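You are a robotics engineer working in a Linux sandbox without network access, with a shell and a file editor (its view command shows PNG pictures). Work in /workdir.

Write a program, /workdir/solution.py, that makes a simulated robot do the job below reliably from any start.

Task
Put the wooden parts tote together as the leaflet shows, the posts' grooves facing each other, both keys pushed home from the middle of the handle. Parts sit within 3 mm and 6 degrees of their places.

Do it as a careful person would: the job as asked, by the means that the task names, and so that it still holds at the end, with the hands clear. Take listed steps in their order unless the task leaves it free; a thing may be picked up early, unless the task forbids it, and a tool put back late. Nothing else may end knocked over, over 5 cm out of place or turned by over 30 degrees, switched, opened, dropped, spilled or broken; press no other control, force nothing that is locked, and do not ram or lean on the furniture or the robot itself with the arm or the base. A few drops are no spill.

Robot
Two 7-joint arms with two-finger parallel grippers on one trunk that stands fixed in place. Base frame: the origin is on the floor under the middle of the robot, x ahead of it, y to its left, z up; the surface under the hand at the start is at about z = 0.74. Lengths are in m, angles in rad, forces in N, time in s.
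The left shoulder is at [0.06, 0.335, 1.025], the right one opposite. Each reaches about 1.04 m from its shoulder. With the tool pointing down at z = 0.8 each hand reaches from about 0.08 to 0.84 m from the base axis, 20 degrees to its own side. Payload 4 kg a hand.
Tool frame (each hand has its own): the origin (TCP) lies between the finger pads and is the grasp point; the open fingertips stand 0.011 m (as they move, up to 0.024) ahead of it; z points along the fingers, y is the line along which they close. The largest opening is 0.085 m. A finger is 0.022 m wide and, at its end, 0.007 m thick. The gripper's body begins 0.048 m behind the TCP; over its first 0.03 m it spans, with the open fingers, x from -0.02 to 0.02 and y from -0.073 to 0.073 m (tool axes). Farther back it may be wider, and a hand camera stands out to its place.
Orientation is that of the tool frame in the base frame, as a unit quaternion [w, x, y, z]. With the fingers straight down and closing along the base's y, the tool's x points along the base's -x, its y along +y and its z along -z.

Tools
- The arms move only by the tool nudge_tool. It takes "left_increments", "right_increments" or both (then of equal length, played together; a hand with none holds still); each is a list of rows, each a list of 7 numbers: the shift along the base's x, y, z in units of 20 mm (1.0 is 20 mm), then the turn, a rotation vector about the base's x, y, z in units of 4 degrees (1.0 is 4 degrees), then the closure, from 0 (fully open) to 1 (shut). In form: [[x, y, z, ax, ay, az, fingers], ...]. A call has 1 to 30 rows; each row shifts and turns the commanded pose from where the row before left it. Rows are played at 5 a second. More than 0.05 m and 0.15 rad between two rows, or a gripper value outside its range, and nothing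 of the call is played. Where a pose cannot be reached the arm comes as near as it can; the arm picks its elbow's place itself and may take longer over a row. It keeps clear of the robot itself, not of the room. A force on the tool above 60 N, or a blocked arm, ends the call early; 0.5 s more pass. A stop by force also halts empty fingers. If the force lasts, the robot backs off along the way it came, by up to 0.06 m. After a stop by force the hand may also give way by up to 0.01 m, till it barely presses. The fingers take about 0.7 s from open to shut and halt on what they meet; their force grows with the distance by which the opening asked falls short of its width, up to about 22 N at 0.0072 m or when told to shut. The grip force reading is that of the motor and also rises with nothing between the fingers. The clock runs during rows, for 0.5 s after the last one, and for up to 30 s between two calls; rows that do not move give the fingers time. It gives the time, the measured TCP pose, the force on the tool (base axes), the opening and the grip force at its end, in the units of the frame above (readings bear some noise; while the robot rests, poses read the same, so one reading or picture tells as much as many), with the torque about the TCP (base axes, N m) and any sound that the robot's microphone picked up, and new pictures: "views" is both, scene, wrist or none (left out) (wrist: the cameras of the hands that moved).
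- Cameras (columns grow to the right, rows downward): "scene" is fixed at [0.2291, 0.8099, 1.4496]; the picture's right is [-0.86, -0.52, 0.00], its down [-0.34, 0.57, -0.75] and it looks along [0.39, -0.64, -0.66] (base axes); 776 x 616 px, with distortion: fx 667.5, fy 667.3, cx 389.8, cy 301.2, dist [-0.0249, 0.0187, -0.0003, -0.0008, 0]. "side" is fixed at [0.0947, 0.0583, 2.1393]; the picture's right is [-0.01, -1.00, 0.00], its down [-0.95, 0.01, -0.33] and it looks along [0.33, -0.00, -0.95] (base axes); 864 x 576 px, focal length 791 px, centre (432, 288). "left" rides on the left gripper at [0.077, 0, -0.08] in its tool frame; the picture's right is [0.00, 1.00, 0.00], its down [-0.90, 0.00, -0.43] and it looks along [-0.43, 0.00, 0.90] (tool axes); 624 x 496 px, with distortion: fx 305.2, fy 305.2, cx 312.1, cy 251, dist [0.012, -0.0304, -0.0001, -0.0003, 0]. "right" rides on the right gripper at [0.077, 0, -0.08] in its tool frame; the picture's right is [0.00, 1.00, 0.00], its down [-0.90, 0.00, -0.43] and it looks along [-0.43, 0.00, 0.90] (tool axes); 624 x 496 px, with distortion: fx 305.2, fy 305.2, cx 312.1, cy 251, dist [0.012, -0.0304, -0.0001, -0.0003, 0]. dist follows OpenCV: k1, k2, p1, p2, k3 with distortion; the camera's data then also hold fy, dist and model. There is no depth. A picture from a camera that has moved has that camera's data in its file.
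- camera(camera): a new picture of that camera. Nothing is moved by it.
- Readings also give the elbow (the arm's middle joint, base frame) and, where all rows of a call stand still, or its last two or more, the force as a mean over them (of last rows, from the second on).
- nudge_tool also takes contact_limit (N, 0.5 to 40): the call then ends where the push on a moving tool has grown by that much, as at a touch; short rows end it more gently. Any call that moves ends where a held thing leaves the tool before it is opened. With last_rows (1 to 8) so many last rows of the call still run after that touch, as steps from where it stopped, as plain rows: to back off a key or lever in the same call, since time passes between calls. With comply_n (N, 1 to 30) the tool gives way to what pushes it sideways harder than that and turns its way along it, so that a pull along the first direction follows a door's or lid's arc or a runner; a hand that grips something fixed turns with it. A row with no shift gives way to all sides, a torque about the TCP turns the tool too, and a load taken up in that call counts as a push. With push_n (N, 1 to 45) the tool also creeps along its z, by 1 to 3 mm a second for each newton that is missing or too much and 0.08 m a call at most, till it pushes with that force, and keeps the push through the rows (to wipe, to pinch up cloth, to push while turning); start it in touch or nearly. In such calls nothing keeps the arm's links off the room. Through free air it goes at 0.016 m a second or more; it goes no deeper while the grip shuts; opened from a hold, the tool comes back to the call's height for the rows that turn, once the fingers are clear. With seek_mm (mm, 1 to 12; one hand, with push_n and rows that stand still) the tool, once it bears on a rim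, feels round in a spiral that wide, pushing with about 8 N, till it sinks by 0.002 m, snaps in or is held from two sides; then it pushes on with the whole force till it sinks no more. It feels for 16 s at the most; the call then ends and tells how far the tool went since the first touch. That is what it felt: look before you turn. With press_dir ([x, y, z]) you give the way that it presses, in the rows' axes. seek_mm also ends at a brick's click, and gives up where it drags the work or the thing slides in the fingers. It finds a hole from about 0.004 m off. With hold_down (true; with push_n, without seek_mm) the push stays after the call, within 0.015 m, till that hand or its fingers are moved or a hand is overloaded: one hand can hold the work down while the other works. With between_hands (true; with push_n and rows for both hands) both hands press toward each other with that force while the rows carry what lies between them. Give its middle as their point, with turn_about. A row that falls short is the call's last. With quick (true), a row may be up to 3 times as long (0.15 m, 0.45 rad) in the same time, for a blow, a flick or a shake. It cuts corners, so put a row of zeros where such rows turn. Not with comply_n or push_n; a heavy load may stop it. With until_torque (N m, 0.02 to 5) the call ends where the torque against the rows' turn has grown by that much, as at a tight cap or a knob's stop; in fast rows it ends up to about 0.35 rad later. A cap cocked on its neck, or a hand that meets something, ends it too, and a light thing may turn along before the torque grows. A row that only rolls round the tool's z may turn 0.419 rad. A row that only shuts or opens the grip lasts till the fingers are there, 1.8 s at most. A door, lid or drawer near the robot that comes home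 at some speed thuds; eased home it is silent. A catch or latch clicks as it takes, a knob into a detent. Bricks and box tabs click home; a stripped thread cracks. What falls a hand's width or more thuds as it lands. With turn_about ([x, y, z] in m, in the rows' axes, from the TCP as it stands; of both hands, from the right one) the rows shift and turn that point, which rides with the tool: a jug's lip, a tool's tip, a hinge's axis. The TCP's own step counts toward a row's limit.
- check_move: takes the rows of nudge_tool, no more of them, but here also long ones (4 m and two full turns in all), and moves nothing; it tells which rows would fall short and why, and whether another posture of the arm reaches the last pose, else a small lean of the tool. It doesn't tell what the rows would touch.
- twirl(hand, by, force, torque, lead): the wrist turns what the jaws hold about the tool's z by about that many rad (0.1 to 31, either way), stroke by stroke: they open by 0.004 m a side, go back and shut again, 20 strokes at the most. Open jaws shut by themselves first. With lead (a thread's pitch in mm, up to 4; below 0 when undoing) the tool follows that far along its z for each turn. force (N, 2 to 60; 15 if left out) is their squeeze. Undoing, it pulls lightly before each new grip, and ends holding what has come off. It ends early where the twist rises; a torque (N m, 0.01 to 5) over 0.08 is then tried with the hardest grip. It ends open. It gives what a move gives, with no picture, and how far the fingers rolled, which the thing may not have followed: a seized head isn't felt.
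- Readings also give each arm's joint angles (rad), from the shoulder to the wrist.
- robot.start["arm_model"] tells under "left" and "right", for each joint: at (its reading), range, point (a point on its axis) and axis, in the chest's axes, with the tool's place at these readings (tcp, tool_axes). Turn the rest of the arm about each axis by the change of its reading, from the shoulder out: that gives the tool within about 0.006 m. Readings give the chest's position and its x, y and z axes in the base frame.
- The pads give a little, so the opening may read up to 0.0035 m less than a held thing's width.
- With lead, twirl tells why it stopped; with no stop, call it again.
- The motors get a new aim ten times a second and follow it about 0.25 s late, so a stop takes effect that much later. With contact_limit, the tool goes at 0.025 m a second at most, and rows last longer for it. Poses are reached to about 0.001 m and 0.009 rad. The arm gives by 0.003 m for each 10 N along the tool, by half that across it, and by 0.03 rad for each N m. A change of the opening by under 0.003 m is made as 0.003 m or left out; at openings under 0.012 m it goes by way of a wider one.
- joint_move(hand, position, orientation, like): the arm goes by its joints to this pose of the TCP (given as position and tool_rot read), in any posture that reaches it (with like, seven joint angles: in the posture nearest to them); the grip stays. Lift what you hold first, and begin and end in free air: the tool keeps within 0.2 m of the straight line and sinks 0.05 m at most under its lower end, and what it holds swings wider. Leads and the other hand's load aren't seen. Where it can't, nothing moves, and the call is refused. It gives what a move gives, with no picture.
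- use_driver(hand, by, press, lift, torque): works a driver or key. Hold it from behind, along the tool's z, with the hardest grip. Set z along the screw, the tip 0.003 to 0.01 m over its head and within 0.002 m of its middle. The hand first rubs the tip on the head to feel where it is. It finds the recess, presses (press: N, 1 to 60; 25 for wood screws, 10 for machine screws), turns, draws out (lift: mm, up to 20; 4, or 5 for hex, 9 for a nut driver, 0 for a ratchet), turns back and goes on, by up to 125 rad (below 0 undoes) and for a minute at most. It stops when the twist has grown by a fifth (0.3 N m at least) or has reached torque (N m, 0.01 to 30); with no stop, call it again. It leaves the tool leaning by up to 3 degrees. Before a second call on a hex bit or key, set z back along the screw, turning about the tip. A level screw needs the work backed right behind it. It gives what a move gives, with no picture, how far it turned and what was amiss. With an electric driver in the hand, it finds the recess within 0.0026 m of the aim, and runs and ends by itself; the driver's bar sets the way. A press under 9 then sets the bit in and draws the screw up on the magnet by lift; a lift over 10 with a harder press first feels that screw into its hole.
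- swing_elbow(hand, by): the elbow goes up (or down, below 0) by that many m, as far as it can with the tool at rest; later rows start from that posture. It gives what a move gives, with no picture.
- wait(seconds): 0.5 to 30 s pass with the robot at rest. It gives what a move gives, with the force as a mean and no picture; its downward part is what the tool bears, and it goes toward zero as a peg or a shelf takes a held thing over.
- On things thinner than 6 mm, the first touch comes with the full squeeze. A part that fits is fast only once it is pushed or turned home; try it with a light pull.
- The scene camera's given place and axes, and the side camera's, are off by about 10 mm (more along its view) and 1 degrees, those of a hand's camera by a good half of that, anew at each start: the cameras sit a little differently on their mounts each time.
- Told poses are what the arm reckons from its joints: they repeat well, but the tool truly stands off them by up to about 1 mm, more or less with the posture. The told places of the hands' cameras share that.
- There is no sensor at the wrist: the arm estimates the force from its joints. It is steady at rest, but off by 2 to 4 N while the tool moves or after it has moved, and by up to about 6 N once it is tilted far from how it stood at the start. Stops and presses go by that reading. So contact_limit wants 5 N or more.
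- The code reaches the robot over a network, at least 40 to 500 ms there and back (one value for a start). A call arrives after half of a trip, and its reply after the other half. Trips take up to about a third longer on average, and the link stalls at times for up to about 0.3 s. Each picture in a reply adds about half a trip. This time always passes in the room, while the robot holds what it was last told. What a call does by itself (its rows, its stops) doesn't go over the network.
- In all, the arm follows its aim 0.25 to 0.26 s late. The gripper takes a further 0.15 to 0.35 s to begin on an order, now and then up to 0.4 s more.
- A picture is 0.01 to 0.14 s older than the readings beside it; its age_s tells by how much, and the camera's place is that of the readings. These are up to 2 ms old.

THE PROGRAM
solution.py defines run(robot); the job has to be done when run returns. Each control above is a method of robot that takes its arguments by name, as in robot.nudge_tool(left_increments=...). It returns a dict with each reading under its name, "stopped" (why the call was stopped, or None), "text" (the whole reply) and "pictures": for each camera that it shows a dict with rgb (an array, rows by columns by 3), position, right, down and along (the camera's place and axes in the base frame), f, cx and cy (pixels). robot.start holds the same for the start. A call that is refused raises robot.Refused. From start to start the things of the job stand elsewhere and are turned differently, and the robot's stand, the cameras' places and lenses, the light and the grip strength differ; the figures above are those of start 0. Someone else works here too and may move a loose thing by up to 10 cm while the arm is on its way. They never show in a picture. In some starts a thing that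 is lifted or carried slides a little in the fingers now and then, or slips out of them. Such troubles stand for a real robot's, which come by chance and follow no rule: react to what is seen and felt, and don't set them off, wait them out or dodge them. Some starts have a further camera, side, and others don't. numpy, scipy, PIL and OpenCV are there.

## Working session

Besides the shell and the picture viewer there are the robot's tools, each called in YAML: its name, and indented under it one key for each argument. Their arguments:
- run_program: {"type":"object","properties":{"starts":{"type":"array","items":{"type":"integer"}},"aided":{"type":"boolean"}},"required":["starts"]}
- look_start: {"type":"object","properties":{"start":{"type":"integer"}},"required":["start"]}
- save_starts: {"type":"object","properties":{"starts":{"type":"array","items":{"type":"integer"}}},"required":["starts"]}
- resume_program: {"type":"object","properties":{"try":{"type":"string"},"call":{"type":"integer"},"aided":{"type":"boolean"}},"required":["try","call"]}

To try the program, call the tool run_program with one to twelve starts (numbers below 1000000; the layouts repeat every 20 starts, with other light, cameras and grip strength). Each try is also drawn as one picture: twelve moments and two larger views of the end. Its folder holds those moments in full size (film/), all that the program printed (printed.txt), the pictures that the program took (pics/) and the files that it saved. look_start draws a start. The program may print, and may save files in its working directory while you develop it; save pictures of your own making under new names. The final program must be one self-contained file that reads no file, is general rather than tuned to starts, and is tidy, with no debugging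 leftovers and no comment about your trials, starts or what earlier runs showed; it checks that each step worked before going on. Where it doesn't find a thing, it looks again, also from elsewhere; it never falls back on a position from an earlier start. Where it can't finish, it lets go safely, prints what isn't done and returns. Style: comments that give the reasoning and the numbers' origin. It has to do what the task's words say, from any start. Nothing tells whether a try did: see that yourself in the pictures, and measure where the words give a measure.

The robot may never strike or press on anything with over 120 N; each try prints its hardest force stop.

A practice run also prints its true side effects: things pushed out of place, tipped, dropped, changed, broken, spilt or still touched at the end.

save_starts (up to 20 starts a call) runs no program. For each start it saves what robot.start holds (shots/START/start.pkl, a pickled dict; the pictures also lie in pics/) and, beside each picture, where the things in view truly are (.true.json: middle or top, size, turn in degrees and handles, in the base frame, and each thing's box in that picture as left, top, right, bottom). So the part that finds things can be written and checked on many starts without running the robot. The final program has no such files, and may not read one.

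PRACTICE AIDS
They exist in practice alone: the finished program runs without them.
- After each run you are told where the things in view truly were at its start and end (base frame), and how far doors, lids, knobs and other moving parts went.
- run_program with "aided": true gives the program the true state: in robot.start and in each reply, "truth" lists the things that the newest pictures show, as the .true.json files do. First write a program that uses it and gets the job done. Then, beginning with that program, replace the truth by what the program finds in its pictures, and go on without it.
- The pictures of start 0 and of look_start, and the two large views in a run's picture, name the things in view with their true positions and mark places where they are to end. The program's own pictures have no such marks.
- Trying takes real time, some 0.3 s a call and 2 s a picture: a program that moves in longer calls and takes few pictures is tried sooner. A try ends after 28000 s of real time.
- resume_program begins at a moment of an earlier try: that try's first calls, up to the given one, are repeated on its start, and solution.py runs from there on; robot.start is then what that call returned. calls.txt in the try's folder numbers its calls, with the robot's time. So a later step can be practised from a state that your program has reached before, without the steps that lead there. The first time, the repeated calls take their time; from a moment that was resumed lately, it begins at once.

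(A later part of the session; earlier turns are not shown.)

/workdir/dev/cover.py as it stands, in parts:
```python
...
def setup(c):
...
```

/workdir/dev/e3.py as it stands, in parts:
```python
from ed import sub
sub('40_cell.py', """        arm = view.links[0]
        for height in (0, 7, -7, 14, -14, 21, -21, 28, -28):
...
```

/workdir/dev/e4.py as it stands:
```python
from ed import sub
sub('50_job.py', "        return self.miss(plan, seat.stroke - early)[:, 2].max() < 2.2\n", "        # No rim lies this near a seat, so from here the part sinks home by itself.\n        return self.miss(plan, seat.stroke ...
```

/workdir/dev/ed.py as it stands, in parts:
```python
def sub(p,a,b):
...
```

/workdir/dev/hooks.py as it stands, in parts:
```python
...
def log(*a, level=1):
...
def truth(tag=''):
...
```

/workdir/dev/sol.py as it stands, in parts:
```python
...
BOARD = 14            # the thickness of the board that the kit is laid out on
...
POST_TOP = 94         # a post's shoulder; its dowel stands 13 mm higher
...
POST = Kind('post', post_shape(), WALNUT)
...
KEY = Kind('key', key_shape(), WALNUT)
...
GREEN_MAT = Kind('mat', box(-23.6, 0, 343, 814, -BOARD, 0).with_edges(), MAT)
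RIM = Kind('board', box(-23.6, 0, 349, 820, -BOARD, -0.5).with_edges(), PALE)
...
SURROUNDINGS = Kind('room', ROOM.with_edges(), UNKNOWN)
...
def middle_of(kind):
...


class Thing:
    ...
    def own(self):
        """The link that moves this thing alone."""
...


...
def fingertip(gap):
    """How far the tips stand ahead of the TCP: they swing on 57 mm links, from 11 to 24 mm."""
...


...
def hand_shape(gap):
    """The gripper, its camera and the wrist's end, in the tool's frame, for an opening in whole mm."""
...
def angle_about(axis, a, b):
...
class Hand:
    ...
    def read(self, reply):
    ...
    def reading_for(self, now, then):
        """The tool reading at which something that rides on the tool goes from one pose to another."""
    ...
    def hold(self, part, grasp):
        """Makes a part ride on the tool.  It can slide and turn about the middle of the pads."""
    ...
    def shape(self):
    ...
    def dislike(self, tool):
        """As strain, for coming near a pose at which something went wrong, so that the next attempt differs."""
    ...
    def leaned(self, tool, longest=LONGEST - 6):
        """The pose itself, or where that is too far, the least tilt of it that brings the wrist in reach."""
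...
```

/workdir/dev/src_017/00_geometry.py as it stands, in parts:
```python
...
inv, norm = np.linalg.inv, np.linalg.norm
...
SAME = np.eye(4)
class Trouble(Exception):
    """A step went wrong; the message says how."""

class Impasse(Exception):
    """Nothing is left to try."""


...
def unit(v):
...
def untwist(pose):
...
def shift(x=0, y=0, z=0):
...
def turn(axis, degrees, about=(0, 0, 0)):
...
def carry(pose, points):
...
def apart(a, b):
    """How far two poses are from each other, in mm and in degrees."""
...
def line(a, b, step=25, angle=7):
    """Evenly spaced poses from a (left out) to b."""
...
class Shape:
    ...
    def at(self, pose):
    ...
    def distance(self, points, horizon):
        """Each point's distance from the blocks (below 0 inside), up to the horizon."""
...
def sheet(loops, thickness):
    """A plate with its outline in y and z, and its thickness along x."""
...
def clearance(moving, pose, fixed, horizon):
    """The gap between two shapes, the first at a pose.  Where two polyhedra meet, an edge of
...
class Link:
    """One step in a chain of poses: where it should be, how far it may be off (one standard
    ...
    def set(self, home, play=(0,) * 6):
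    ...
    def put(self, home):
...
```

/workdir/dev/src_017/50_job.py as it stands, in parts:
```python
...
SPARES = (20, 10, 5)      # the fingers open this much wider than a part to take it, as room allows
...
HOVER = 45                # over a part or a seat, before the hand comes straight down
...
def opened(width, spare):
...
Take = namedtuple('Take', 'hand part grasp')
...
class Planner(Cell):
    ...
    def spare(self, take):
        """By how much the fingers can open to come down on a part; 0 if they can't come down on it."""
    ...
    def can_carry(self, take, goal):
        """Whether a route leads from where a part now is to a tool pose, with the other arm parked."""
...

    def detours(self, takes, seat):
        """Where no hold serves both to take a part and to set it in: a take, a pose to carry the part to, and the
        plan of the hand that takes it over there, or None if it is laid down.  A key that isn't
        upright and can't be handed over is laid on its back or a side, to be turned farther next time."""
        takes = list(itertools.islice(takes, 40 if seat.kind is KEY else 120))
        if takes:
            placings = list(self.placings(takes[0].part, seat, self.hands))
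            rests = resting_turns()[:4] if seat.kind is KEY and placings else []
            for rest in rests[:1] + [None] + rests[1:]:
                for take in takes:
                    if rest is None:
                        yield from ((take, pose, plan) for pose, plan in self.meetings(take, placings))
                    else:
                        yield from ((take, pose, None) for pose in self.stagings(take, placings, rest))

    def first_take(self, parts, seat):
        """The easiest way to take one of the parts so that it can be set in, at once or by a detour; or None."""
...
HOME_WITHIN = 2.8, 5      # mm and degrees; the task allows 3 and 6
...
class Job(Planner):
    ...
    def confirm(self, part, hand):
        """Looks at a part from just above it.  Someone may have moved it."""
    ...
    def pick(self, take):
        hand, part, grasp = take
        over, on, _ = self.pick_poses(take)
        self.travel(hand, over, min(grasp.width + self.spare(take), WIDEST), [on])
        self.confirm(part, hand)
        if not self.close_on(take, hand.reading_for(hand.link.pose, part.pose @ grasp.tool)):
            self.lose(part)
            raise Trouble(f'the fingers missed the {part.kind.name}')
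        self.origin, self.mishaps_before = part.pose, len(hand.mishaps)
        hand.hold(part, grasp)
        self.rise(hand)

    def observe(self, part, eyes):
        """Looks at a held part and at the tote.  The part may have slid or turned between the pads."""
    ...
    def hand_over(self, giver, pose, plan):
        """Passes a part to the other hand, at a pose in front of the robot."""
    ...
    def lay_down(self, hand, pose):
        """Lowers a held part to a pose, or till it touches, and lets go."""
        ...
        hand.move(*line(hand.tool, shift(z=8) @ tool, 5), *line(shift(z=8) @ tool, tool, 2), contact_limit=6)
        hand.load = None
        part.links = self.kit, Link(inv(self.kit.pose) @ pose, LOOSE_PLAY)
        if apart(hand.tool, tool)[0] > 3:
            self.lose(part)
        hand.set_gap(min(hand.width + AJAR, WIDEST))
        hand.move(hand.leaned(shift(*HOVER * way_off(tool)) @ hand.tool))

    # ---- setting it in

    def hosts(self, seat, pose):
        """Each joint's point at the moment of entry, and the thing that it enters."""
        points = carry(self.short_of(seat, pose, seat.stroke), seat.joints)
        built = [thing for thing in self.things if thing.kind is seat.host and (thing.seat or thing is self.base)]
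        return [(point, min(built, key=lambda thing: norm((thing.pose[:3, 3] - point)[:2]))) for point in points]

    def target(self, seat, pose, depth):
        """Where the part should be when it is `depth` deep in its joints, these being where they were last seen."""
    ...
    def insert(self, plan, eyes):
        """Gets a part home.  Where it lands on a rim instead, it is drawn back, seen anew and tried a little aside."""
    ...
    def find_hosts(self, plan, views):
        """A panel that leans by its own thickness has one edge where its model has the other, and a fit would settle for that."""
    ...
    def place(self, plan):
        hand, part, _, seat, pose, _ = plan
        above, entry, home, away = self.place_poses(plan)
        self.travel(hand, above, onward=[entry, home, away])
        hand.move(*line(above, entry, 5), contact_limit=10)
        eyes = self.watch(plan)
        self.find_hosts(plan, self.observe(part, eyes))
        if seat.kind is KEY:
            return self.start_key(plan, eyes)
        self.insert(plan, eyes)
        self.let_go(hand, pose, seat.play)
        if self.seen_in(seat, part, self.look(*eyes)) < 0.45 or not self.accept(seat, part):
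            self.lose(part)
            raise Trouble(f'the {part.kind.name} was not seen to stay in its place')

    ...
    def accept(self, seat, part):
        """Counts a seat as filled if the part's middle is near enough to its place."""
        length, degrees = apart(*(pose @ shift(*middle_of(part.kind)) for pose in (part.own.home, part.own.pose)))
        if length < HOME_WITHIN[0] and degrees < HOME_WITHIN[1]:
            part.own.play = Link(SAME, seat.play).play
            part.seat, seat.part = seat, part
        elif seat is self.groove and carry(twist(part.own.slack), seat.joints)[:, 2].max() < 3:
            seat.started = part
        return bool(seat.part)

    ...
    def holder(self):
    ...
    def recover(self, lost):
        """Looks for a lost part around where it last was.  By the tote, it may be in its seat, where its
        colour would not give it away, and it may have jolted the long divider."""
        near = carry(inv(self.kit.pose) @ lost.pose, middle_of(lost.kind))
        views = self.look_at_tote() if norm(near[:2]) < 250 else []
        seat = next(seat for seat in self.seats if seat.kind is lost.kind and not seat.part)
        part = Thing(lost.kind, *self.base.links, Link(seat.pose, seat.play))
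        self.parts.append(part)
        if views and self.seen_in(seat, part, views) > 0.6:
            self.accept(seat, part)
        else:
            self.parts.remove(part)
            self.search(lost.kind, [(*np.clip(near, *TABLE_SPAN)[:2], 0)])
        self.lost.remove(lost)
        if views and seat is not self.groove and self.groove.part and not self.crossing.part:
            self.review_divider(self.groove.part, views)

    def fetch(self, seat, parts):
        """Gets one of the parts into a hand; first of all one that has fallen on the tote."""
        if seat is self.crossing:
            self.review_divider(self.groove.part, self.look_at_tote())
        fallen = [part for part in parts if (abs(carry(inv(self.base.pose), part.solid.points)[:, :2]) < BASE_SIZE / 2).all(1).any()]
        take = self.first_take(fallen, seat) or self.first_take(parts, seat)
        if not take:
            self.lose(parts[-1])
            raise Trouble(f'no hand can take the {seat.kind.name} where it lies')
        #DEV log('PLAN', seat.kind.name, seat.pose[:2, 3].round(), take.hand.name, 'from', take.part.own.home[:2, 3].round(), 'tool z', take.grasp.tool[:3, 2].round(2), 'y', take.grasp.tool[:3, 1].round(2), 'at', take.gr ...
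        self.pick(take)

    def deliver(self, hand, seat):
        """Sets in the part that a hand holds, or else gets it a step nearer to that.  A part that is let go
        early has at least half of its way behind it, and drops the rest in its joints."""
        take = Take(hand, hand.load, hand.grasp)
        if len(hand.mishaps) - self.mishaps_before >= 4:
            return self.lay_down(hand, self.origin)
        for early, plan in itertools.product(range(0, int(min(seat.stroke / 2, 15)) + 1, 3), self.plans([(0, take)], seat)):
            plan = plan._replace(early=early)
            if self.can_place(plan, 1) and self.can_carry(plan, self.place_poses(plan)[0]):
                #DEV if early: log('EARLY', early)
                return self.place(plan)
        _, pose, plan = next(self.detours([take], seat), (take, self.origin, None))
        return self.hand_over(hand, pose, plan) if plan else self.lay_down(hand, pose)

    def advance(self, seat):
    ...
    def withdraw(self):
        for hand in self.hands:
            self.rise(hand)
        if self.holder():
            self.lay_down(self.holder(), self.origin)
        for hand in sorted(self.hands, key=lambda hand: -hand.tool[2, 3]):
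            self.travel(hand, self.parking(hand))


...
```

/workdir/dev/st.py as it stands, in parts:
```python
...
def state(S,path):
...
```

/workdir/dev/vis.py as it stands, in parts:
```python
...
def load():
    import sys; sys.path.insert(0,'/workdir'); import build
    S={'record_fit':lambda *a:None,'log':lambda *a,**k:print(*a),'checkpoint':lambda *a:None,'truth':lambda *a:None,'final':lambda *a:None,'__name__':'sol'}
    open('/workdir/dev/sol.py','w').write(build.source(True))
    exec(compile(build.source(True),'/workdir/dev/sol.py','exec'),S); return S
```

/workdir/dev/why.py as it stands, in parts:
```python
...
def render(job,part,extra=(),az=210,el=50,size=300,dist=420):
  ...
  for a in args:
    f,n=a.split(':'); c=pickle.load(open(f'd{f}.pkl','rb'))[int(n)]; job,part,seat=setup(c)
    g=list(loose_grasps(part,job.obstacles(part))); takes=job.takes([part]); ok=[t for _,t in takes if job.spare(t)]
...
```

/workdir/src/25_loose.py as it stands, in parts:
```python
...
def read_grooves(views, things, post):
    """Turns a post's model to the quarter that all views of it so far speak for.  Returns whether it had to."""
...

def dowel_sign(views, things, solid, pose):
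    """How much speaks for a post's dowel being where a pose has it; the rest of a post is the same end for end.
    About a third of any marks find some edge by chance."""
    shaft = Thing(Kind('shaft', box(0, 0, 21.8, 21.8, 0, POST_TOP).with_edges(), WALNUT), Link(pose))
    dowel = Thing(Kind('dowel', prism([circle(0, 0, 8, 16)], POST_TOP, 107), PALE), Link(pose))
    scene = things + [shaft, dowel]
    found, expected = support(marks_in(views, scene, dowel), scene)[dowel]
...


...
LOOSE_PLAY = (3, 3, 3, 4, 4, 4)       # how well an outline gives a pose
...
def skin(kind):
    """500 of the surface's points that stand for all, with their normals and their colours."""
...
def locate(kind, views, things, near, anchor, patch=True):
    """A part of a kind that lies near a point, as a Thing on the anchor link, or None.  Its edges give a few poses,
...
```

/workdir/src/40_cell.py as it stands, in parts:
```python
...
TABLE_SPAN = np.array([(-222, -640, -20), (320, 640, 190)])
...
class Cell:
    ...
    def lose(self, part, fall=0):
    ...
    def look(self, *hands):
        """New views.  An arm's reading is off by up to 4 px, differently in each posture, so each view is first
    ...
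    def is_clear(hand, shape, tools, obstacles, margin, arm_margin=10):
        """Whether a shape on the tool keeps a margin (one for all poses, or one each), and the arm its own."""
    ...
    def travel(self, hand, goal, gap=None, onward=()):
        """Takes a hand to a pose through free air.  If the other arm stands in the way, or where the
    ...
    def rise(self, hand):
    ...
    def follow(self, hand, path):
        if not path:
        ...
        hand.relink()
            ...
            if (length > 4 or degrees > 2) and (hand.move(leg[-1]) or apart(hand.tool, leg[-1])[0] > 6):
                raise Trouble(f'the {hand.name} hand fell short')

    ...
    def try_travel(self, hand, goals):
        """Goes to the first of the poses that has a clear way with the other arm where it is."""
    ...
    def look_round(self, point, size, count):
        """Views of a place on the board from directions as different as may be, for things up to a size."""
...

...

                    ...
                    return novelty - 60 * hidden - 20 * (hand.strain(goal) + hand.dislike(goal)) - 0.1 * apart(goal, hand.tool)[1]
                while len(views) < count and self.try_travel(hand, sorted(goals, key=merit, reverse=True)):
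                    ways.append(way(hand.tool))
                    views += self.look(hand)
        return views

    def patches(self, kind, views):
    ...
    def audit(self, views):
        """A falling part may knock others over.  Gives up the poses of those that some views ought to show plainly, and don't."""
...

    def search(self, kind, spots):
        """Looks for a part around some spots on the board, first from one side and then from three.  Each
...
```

```bash
cd /workdir/dev && cat > /tmp/e.py <<'E'
import sys; sys.path.insert(0,'/workdir/dev')
from ed import sub
# ---- search
p='/workdir/src/40_cell.py'; s=open(p).read()
i=s.index('    def search(self, kind, spots):')
s=s[:i]+'''    def suspects(self, kind, views, spot):
        """Points around a spot at which some views show what may be a part, the likeliest first."""
        patches = sorted(self.patches(kind, views), key=lambda patch: abs(np.log(patch[1])) + norm(patch[0] - spot) / 300)
        #DEV log('  patches', kind.name, [(*(p - self.kit.pose[:3, 3]).round().tolist(), round(float(a), 2)) for p, a in patches])
        if len(views) > 2 and kind is not KEY and (part := locate(kind, views, self.things, spot, self.kit, False)):
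            yield carry(part.pose, middle_of(kind))
        yield from (point for point, _ in patches[:3])

    def search(self, kind, spots, seen=()):
        """Looks for a part around some spots on the board: in the views already seen, if any, then from one side
        and then from three.  Whatever could be the part gets a close look.  Returns the part, or None."""
        size = np.ptp(kind.shape.corners, axis=(0, 1)).max()
        checked = []
        for count, spot in itertools.product((0, 1, 3), carry(self.kit.pose, spots)):
            for point in self.suspects(kind, self.look_round(spot, 400, count) if count else seen, spot):
                if sum(norm(point - other) < 20 + size / 4 for other in checked) <= (count == 3):
                    checked.append(point)
                    views = self.look_round(point, size, 4)
                    patch = [p for p, _ in self.patches(kind, views) if norm(p - point) < 15 + size / 3]
                    if views and (part := locate(kind, views, self.things, np.median(patch or [point], axis=0), self.kit, bool(patch))):
                        part.own.set(part.own.pose, LOOSE_PLAY)
                        #DEV log('FOUND', kind.name, carry(part.own.pose, middle_of(kind)).round(1), 'up', part.pose[2, :3].round(2), 'heading', round(angle_about(Z, X, part.pose[:3, 1] * (1, 1, 0))))
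                        #DEV truth('found')
                        self.parts.append(part)
                        self.audit(views)
                        return part
        return None
'''
open(p,'w').write(s)
sub('40_cell.py','''                while len(views) < count and self.try_travel(hand, sorted(goals, key=merit, reverse=True)):
                    ways.append(way(hand.tool))
                    views += self.look(hand)
        return views
''','''                for _ in range(count - len(views)):
                    try:
                        if not self.try_travel(hand, sorted(goals, key=merit, reverse=True)):
                            break
                    except FellShort:
                        hand.mishaps.append(hand.goal)
                    ways.append(way(hand.tool))
                    views += self.look(hand)
        return views
''')
sub('40_cell.py',"raise Trouble(f'the {hand.name} hand fell short')","raise FellShort(f'the {hand.name} hand fell short')")
sub('00_geometry.py','''class Impasse(Exception):''','''class FellShort(Trouble):
    """An arm did not get to a pose, though nothing was in its way."""


class Impasse(Exception):''')
sub('50_job.py',"self.search(lost.kind, [(*np.clip(near, *TABLE_SPAN)[:2], 0)])","self.search(lost.kind, [(*np.clip(near, *TABLE_SPAN)[:2], 0)], views)")

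# ---- grooves
sub('25_loose.py','''def dowel_sign(''','''def grooves_known(post):
    """Whether the quarter taken is well ahead of the next best; one side seen in one view counts up to 22."""
    quarters = post.grooves + np.roll(post.grooves, -1)
    return quarters[0] - quarters[1:].max() > 30


def dowel_sign(''')
sub('50_job.py','''        self.find_hosts(plan, self.observe(part, eyes))
''','''        views = self.observe(part, eyes)
        if seat.kind is POST and read_grooves(views, self.things, part):
            raise Trouble("the post's grooves face another way")
        self.find_hosts(plan, views)
''')
sub('50_job.py','''        length, degrees = apart(*(pose @ shift(*middle_of(part.kind)) for pose in (part.own.home, part.own.pose)))
        if length < HOME_WITHIN[0] and degrees < HOME_WITHIN[1]:
            part.own.play = Link(SAME, seat.play).play
''','''        home, middle = part.own.home, shift(*middle_of(part.kind))
        if seat.kind is POST and not grooves_known(part):
            read_grooves(self.look_round((part.pose @ middle)[:3, 3], POST_TOP, 3), self.things, part)
        pose = part.own.pose
        length, degrees = apart(home @ middle, pose @ middle)
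        if length < HOME_WITHIN[0] and degrees < HOME_WITHIN[1]:
            part.own.set(home, seat.play)
            part.own.slack = untwist(inv(home) @ pose)
''')

# ---- putting by, and dragging
sub('50_job.py','''    def detours(self, takes, seat):''','''    def resting_place(self, take, origin):
        """Where to put down a part that can't be got any farther: back where it was, if the hand now gets there.
        Otherwise, hanging straight under the hand, on a bare spot, where it has the most room to fall over."""
        hand, part, grasp = take
        obstacles, poses = self.obstacles(part), [origin]
        flat = [thing for thing in self.board if thing.kind in (GREEN_MAT, RIM, SURROUNDINGS)]
        spots = carry(self.kit.pose, [(x, y, -BOARD * (y > 400)) for x in range(-140, 111, 25) for y in range(-380, 521, 25)])
        rooms = self.obstacles(part, *flat).distance(spots, 120)
        depth = max(carry(inv(grasp.tool), part.kind.shape.points)[:, 2].max(), fingertip(grasp.width)) + 1.5
        for spot, yaw in itertools.product(spots[np.argsort(-rooms)], range(0, 360, 45)):
            poses.append(shift(*spot + depth * Z) @ turn(Z, yaw) @ turn(X, 180) @ inv(grasp.tool))
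        for pose in poses:
            tools = [pose @ grasp.tool, shift(z=HOVER) @ pose @ grasp.tool]
            if (hand.strain(np.array(tools)).max() < np.inf and self.is_clear(hand, opened(grasp.width, SPARES[-1]), tools, obstacles, 0.5)
                    and (pose is origin or clearance(part.kind.shape, pose, obstacles, 1) > 0.5) and self.can_carry(take, tools[1])):
                return pose
        return origin

    def slides(self, part):
        """Level moves of a part that meet nothing and keep it on the table; first those after which there are the most ways to take it."""
        others, pose, options = self.obstacles(part), part.own.pose, []
        raised = shift(z=2.5) @ part.pose
        least = min(clearance(part.kind.shape, raised, others, 1), 0.5) - 0.5
        for bearing in range(0, 360, 30):
            moves = np.outer(np.arange(3, 91, 3), carry(turn(Z, bearing), X))
            free = list(itertools.takewhile(lambda move: (
                clearance(part.kind.shape, shift(*move) @ raised, others, 1) > least
                and (move + carry(pose, middle_of(part.kind)))[0] > TABLE_SPAN[0, 0] + 35), moves))
            for move in free[len(free) // 2::max(len(free) // 2 - 1, 1)] if len(free) > 3 else ():
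                part.own.put(shift(*move) @ pose)
                takes = (take for _, take in self.takes([part]) if self.spare(take))
                options.append((len(list(itertools.islice(takes, 8))) - abs(norm(move) - 50) / 30 - move[0] / 100, move))
                part.own.put(pose)
        return [move for _, move in sorted(options, key=lambda option: -option[0])]

    def touches(self, part, move):
        """Hands, and poses for them, with the shut fingertips on top of a part and room for a move; near its middle first."""
        others, solid, shut = self.obstacles(part), part.solid, hand_shape(0)
        points, normals, _ = skin(part.kind)
        tops = carry(part.pose, points[unit(normals) @ part.pose[2, :3] > 0.6])
        tops = tops[np.argsort(norm(tops - carry(part.pose, middle_of(part.kind)), axis=1) - 2 * tops[:, 2])][::10]
        turns = [turn(Z, bearing) @ turn(Y, tilt) @ turn(Z, roll) @ turn(X, 180) for tilt in (0, 20, 40)
                 for bearing in range(0, 360, 45 if tilt else 360) for roll in range(0, 360, 45)]
        for top in tops:
            tools = shift(*top) @ turns @ shift(z=-fingertip(0))
            options = [(strain + tool[2, 2], hand, tool) for hand in self.hands
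                       for tool, strain in zip(tools, hand.strain(tools) + hand.strain(shift(*move) @ tools)) if strain < 2]
            for _, hand, tool in sorted(options, key=lambda option: option[0] + option[1].dislike(option[2])):
                on = next((on for on in (shift(z=z) @ tool for z in np.arange(0, 10, 0.5)) if clearance(shut, on, solid, 1) > 0), None)
                if on is not None:
                    way = line(hand.leaned(shift(z=HOVER) @ on), on, 8) + line(on, shift(*move) @ on, 8)
                    if self.is_clear(hand, shut, way, others, 3):
                        yield hand, on

    def detours(self, takes, seat):''')
sub('50_job.py','''    # ---- setting it in
''','''    def drag(self, part):
        """Slides a part that no hand can take to where there is more room, under the shut fingertips.  They
        are sent 2.5 mm too deep, which the arm's give turns into a press of about 8 N."""
        choice = next(((*touch, move) for move in self.slides(part)[:8] for touch in self.touches(part, move)), None)
        if not choice:
            self.lose(part)
            raise Trouble(f'no hand can take or shift the {part.kind.name} where it lies')
        hand, on, move = choice
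        #DEV log('DRAG', part.kind.name, hand.name, move.round(), 'tool z', on[:3, 2].round(2), 'at', carry(inv(part.pose), carry(on, fingertip(0) * Z)).round())
        self.travel(hand, hand.leaned(shift(z=HOVER) @ on), 0, [on, shift(*move) @ on])
        self.confirm(part, hand)
        on = shift(z=-2.5) @ hand.reading_for(hand.link.pose, on)
        if not hand.move(*line(hand.tool, on, 4), contact_limit=16):
            hand.move(*line(on, shift(*move) @ on, 4), contact_limit=16)
        part.own.put(shift(*(hand.tool - on)[:2, 3]) @ part.own.pose)
        self.lose(part)
        hand.mishaps.append(on)
        hand.move(hand.leaned(shift(z=HOVER) @ hand.tool))

    # ---- setting it in
''')
sub('50_job.py','''            self.lose(parts[-1])
            raise Trouble(f'no hand can take the {seat.kind.name} where it lies')
''','''            return self.drag(parts[-1])
''')
sub('50_job.py','''        if len(hand.mishaps) - self.mishaps_before >= 4:
            return self.lay_down(hand, self.origin)
''','''        if len(hand.mishaps) - self.mishaps_before >= 4:
            return self.put_by(hand)
''')
sub('50_job.py','''        _, pose, plan = next(self.detours([take], seat), (take, self.origin, None))
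        return self.hand_over(hand, pose, plan) if plan else self.lay_down(hand, pose)
''','''        for _, pose, plan in self.detours([take], seat):
            return self.hand_over(hand, pose, plan) if plan else self.lay_down(hand, pose)
        return self.put_by(hand)
''')
sub('50_job.py','''            self.lay_down(self.holder(), self.origin)''','''            self.put_by(self.holder())''')
sub('50_job.py','''    def drag(self, part):''','''    def put_by(self, hand):
        part = hand.load
        self.lay_down(hand, self.resting_place(Take(hand, part, hand.grasp), self.origin))
        if part in self.parts:
            self.lose(part)

    def drag(self, part):''')
sub('50_job.py','''        hand.hold(part, grasp)
        self.rise(hand)
''','''        hand.hold(part, grasp)
        self.rise(hand)
''')
E
python3 /tmp/e.py; cat /tmp/m3_?.txt | sort -n | awk '$(NF-6)=="None" || $(NF-6)>3 && $(NF-6)<999' | cut -c1-100; cat /tmp/m3_?.txt | wc -l
cat > w4.py <<'E'
"""w4.py f:idx...|run/state: drag plans for untakeable parts"""
import sys; args=sys.argv[1:]; sys.argv=['cover','x']
import why; from cover import *; import st,cv2
ims=[]
for a in args:
    if '/' in a:
        job=st.state(S,a); seat=next(s for s in job.seats if not s.part); part=[p for p in job.parts if p.kind is seat.kind and not p.seat][-1]
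    else:
        f,n=a.split(':'); job,part,seat=setup(pickle.load(open(f'd{f}.pkl','rb'))[int(n)])
    t=time.time(); moves=job.slides(part); t1=time.time()-t
    ch=next(((*touch,move) for move in moves[:8] for touch in job.touches(part,move)),None); t2=time.time()-t
    extra=[]; res=None
    if ch:
        h,on,move=ch; extra=[hand_shape(0).at(on)]; im=why.render(job,part,extra,dist=260 if part.kind is KEY else 400,size=260)
        part.own.put(shift(*move)@part.own.pose); res=bool(job.first_take([part],seat))
    else: im=why.render(job,part,dist=400,size=260)
    print(a,part.kind.name,len(moves),ch and (h.name,move.round(),on[:3,2].round(2)),'then takeable',res,round(t1),round(t2),flush=True)
    cv2.putText(im,a[-12:]+' '+str(res),(4,16),0,.5,(255,255,255)); ims.append(im)
vis.sheet(ims,cols=5)
E
OMP_NUM_THREADS=1 timeout 500 python3 w4.py 017_start59/state_1387.pkl 017_start45/state_306.pkl 017_start53/state_715.pkl 1:3 1:17 1:23 1:41 1:51 1:56 1:81 1:83 1:126 1:141 2:21 2:132
```

```text
24
017_start59/state_1387.pkl key 14 ('right', array([-24., -42.,   0.]), array([-0.24,  0.24, -0.94])) then takeable True 14 14
017_start45/state_306.pkl post 5 ('left', array([ 0., 18.,  0.]), array([ 0., -0., -1.])) then takeable False 5 5
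017_start53/state_715.pkl end panel 21 ('left', array([-52., -30.,   0.]), array([ 0.24,  0.24, -0.94])) then takeable True 19 19
1:3 post 15 ('right', array([ -0., -90.,   0.]), array([ 0., -0., -1.])) then takeable True 15 15
1:17 end panel 0 None then takeable None 0 0
1:23 side panel 4 ('left', array([ 0., 90.,  0.]), array([ 0.24,  0.24, -0.94])) then takeable True 4 4
1:41 top rail 8 ('right', array([ 0., 39.,  0.]), array([ 0., -0., -1.])) then takeable True 16 16
1:51 key 4 ('left', array([-48.,   0.,   0.]), array([ 0.24,  0.24, -0.94])) then takeable True 7 7
1:56 post 3 ('left', array([ -0., -15.,   0.]), array([-0.34, -0.  , -0.94])) then takeable False 3 4
1:81 short divider 14 ('right', array([-48.,   0.,   0.]), array([ 0.  ,  0.64, -0.77])) then takeable True 18 19
1:83 short divider 2 ('left', array([-24.,   0.,   0.]), array([-0.,  0., -1.])) then takeable True 4 4
1:126 side panel 22 ('left', array([ 0., 48.,  0.]), array([ 0.24, -0.24, -0.94])) then takeable True 47 47
1:141 top rail 26 ('left', array([-15.,  26.,   0.]), array([ 0.  , -0.64, -0.77])) then takeable True 58 58
2:21 side panel 12 ('left', array([ 0., 48.,  0.]), array([ 0., -0., -1.])) then takeable True 23 23
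2:132 short divider 11 ('right', array([ 9., 16.,  0.]), array([-0.34, -0.  , -0.94])) then takeable True 10 10
```

```bash
cd /workdir; ls; wc -l src/*.py; ps aux | grep python | head; wc -l /tmp/m3_?.txt; tail -3 /tmp/m3_0.txt; cat dev/m3.py
```

```text
build.py
crop.py
dev
dump2.py
dumpstarts.py
lib0.py
mont.py
pics
runs
shots
solution.py
src
start0
tri.py
v
   223 src/00_geometry.py
   152 src/10_kit.py
   322 src/20_vision.py
   300 src/25_loose.py
   273 src/30_arm.py
   366 src/40_cell.py
   853 src/50_job.py
  2489 total
agent    10567  0.0  0.0   4320  2656 ?        S    05:37   0:00 grep python
  37 /tmp/m3_0.txt
  37 /tmp/m3_1.txt
  74 total
68 015_start53 1913 locate post err 0.7 best 0.7 n 16 t 11
70 015_start53 218 tote post err 0.7 best 0.6 n 5 t 5
72 015_start57 234 locate post err 0.6 best 0.5 n 13 t 9
"""m3.py part nparts: runs locate on the recorded set; stores candidates"""
import pickle,vis,replay,numpy as np,sys,time
S=vis.load(); S['log']=lambda *a,**k:None; S['CANDS']=C=[]; globals().update({k:v for k,v in S.items() if k[:2]!='__'})
NAMES={'post':'grooved post','end panel':'tall end panel','key':'handle key'}
cases=pickle.load(open('/tmp/set.pkl','rb')); i,m=int(sys.argv[1]),int(sys.argv[2]); res=[]
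for idx,(run,n,typ,truth) in enumerate(cases):
    if idx%m!=i: continue
    os_=[o for k,o in replay.fits(S,run,lambda k:k==n)]
    if typ=='locate':
        os_=[o for o in os_ if o[3]=='locate']
        if not os_: continue
        views,things,(kind,near),_=os_[-1]
    else:
        os_=[o for o in os_ if isinstance(o[3],Thing)]
        if not os_: continue
        views,things,_,only=max(os_,key=lambda o:len(o[0])); kind=only.kind; things=[t for t in things if t is not only]
        near=carry(things[0].links[0].pose,(0,0,50))
    kit=things[0].links[0]; C.clear(); t=time.time()
    part=locate(kind,views,things,near,kit,typ=='locate')
    tr=[np.array(x['centre'])*1000 for x in truth or [] if x['name']==NAMES.get(kind.name,kind.name)]
    err=lambda pose:min([norm(carry(pose,middle_of(kind))-c) for c in tr]+[999])
    res.append((idx,run,n,typ,kind.name,[(round(err(c[0]),1),*c[1:],c[0]) for c in C]))
    print(idx,run,n,typ,kind.name,'err',part and round(err(part.pose),1),'best',min([round(err(c[0]),1) for c in C]+[999]),'n',len(C),'t',round(time.time()-t),flush=True)
    pickle.dump(res,open(f'/tmp/res{i}.pkl','wb'))
```

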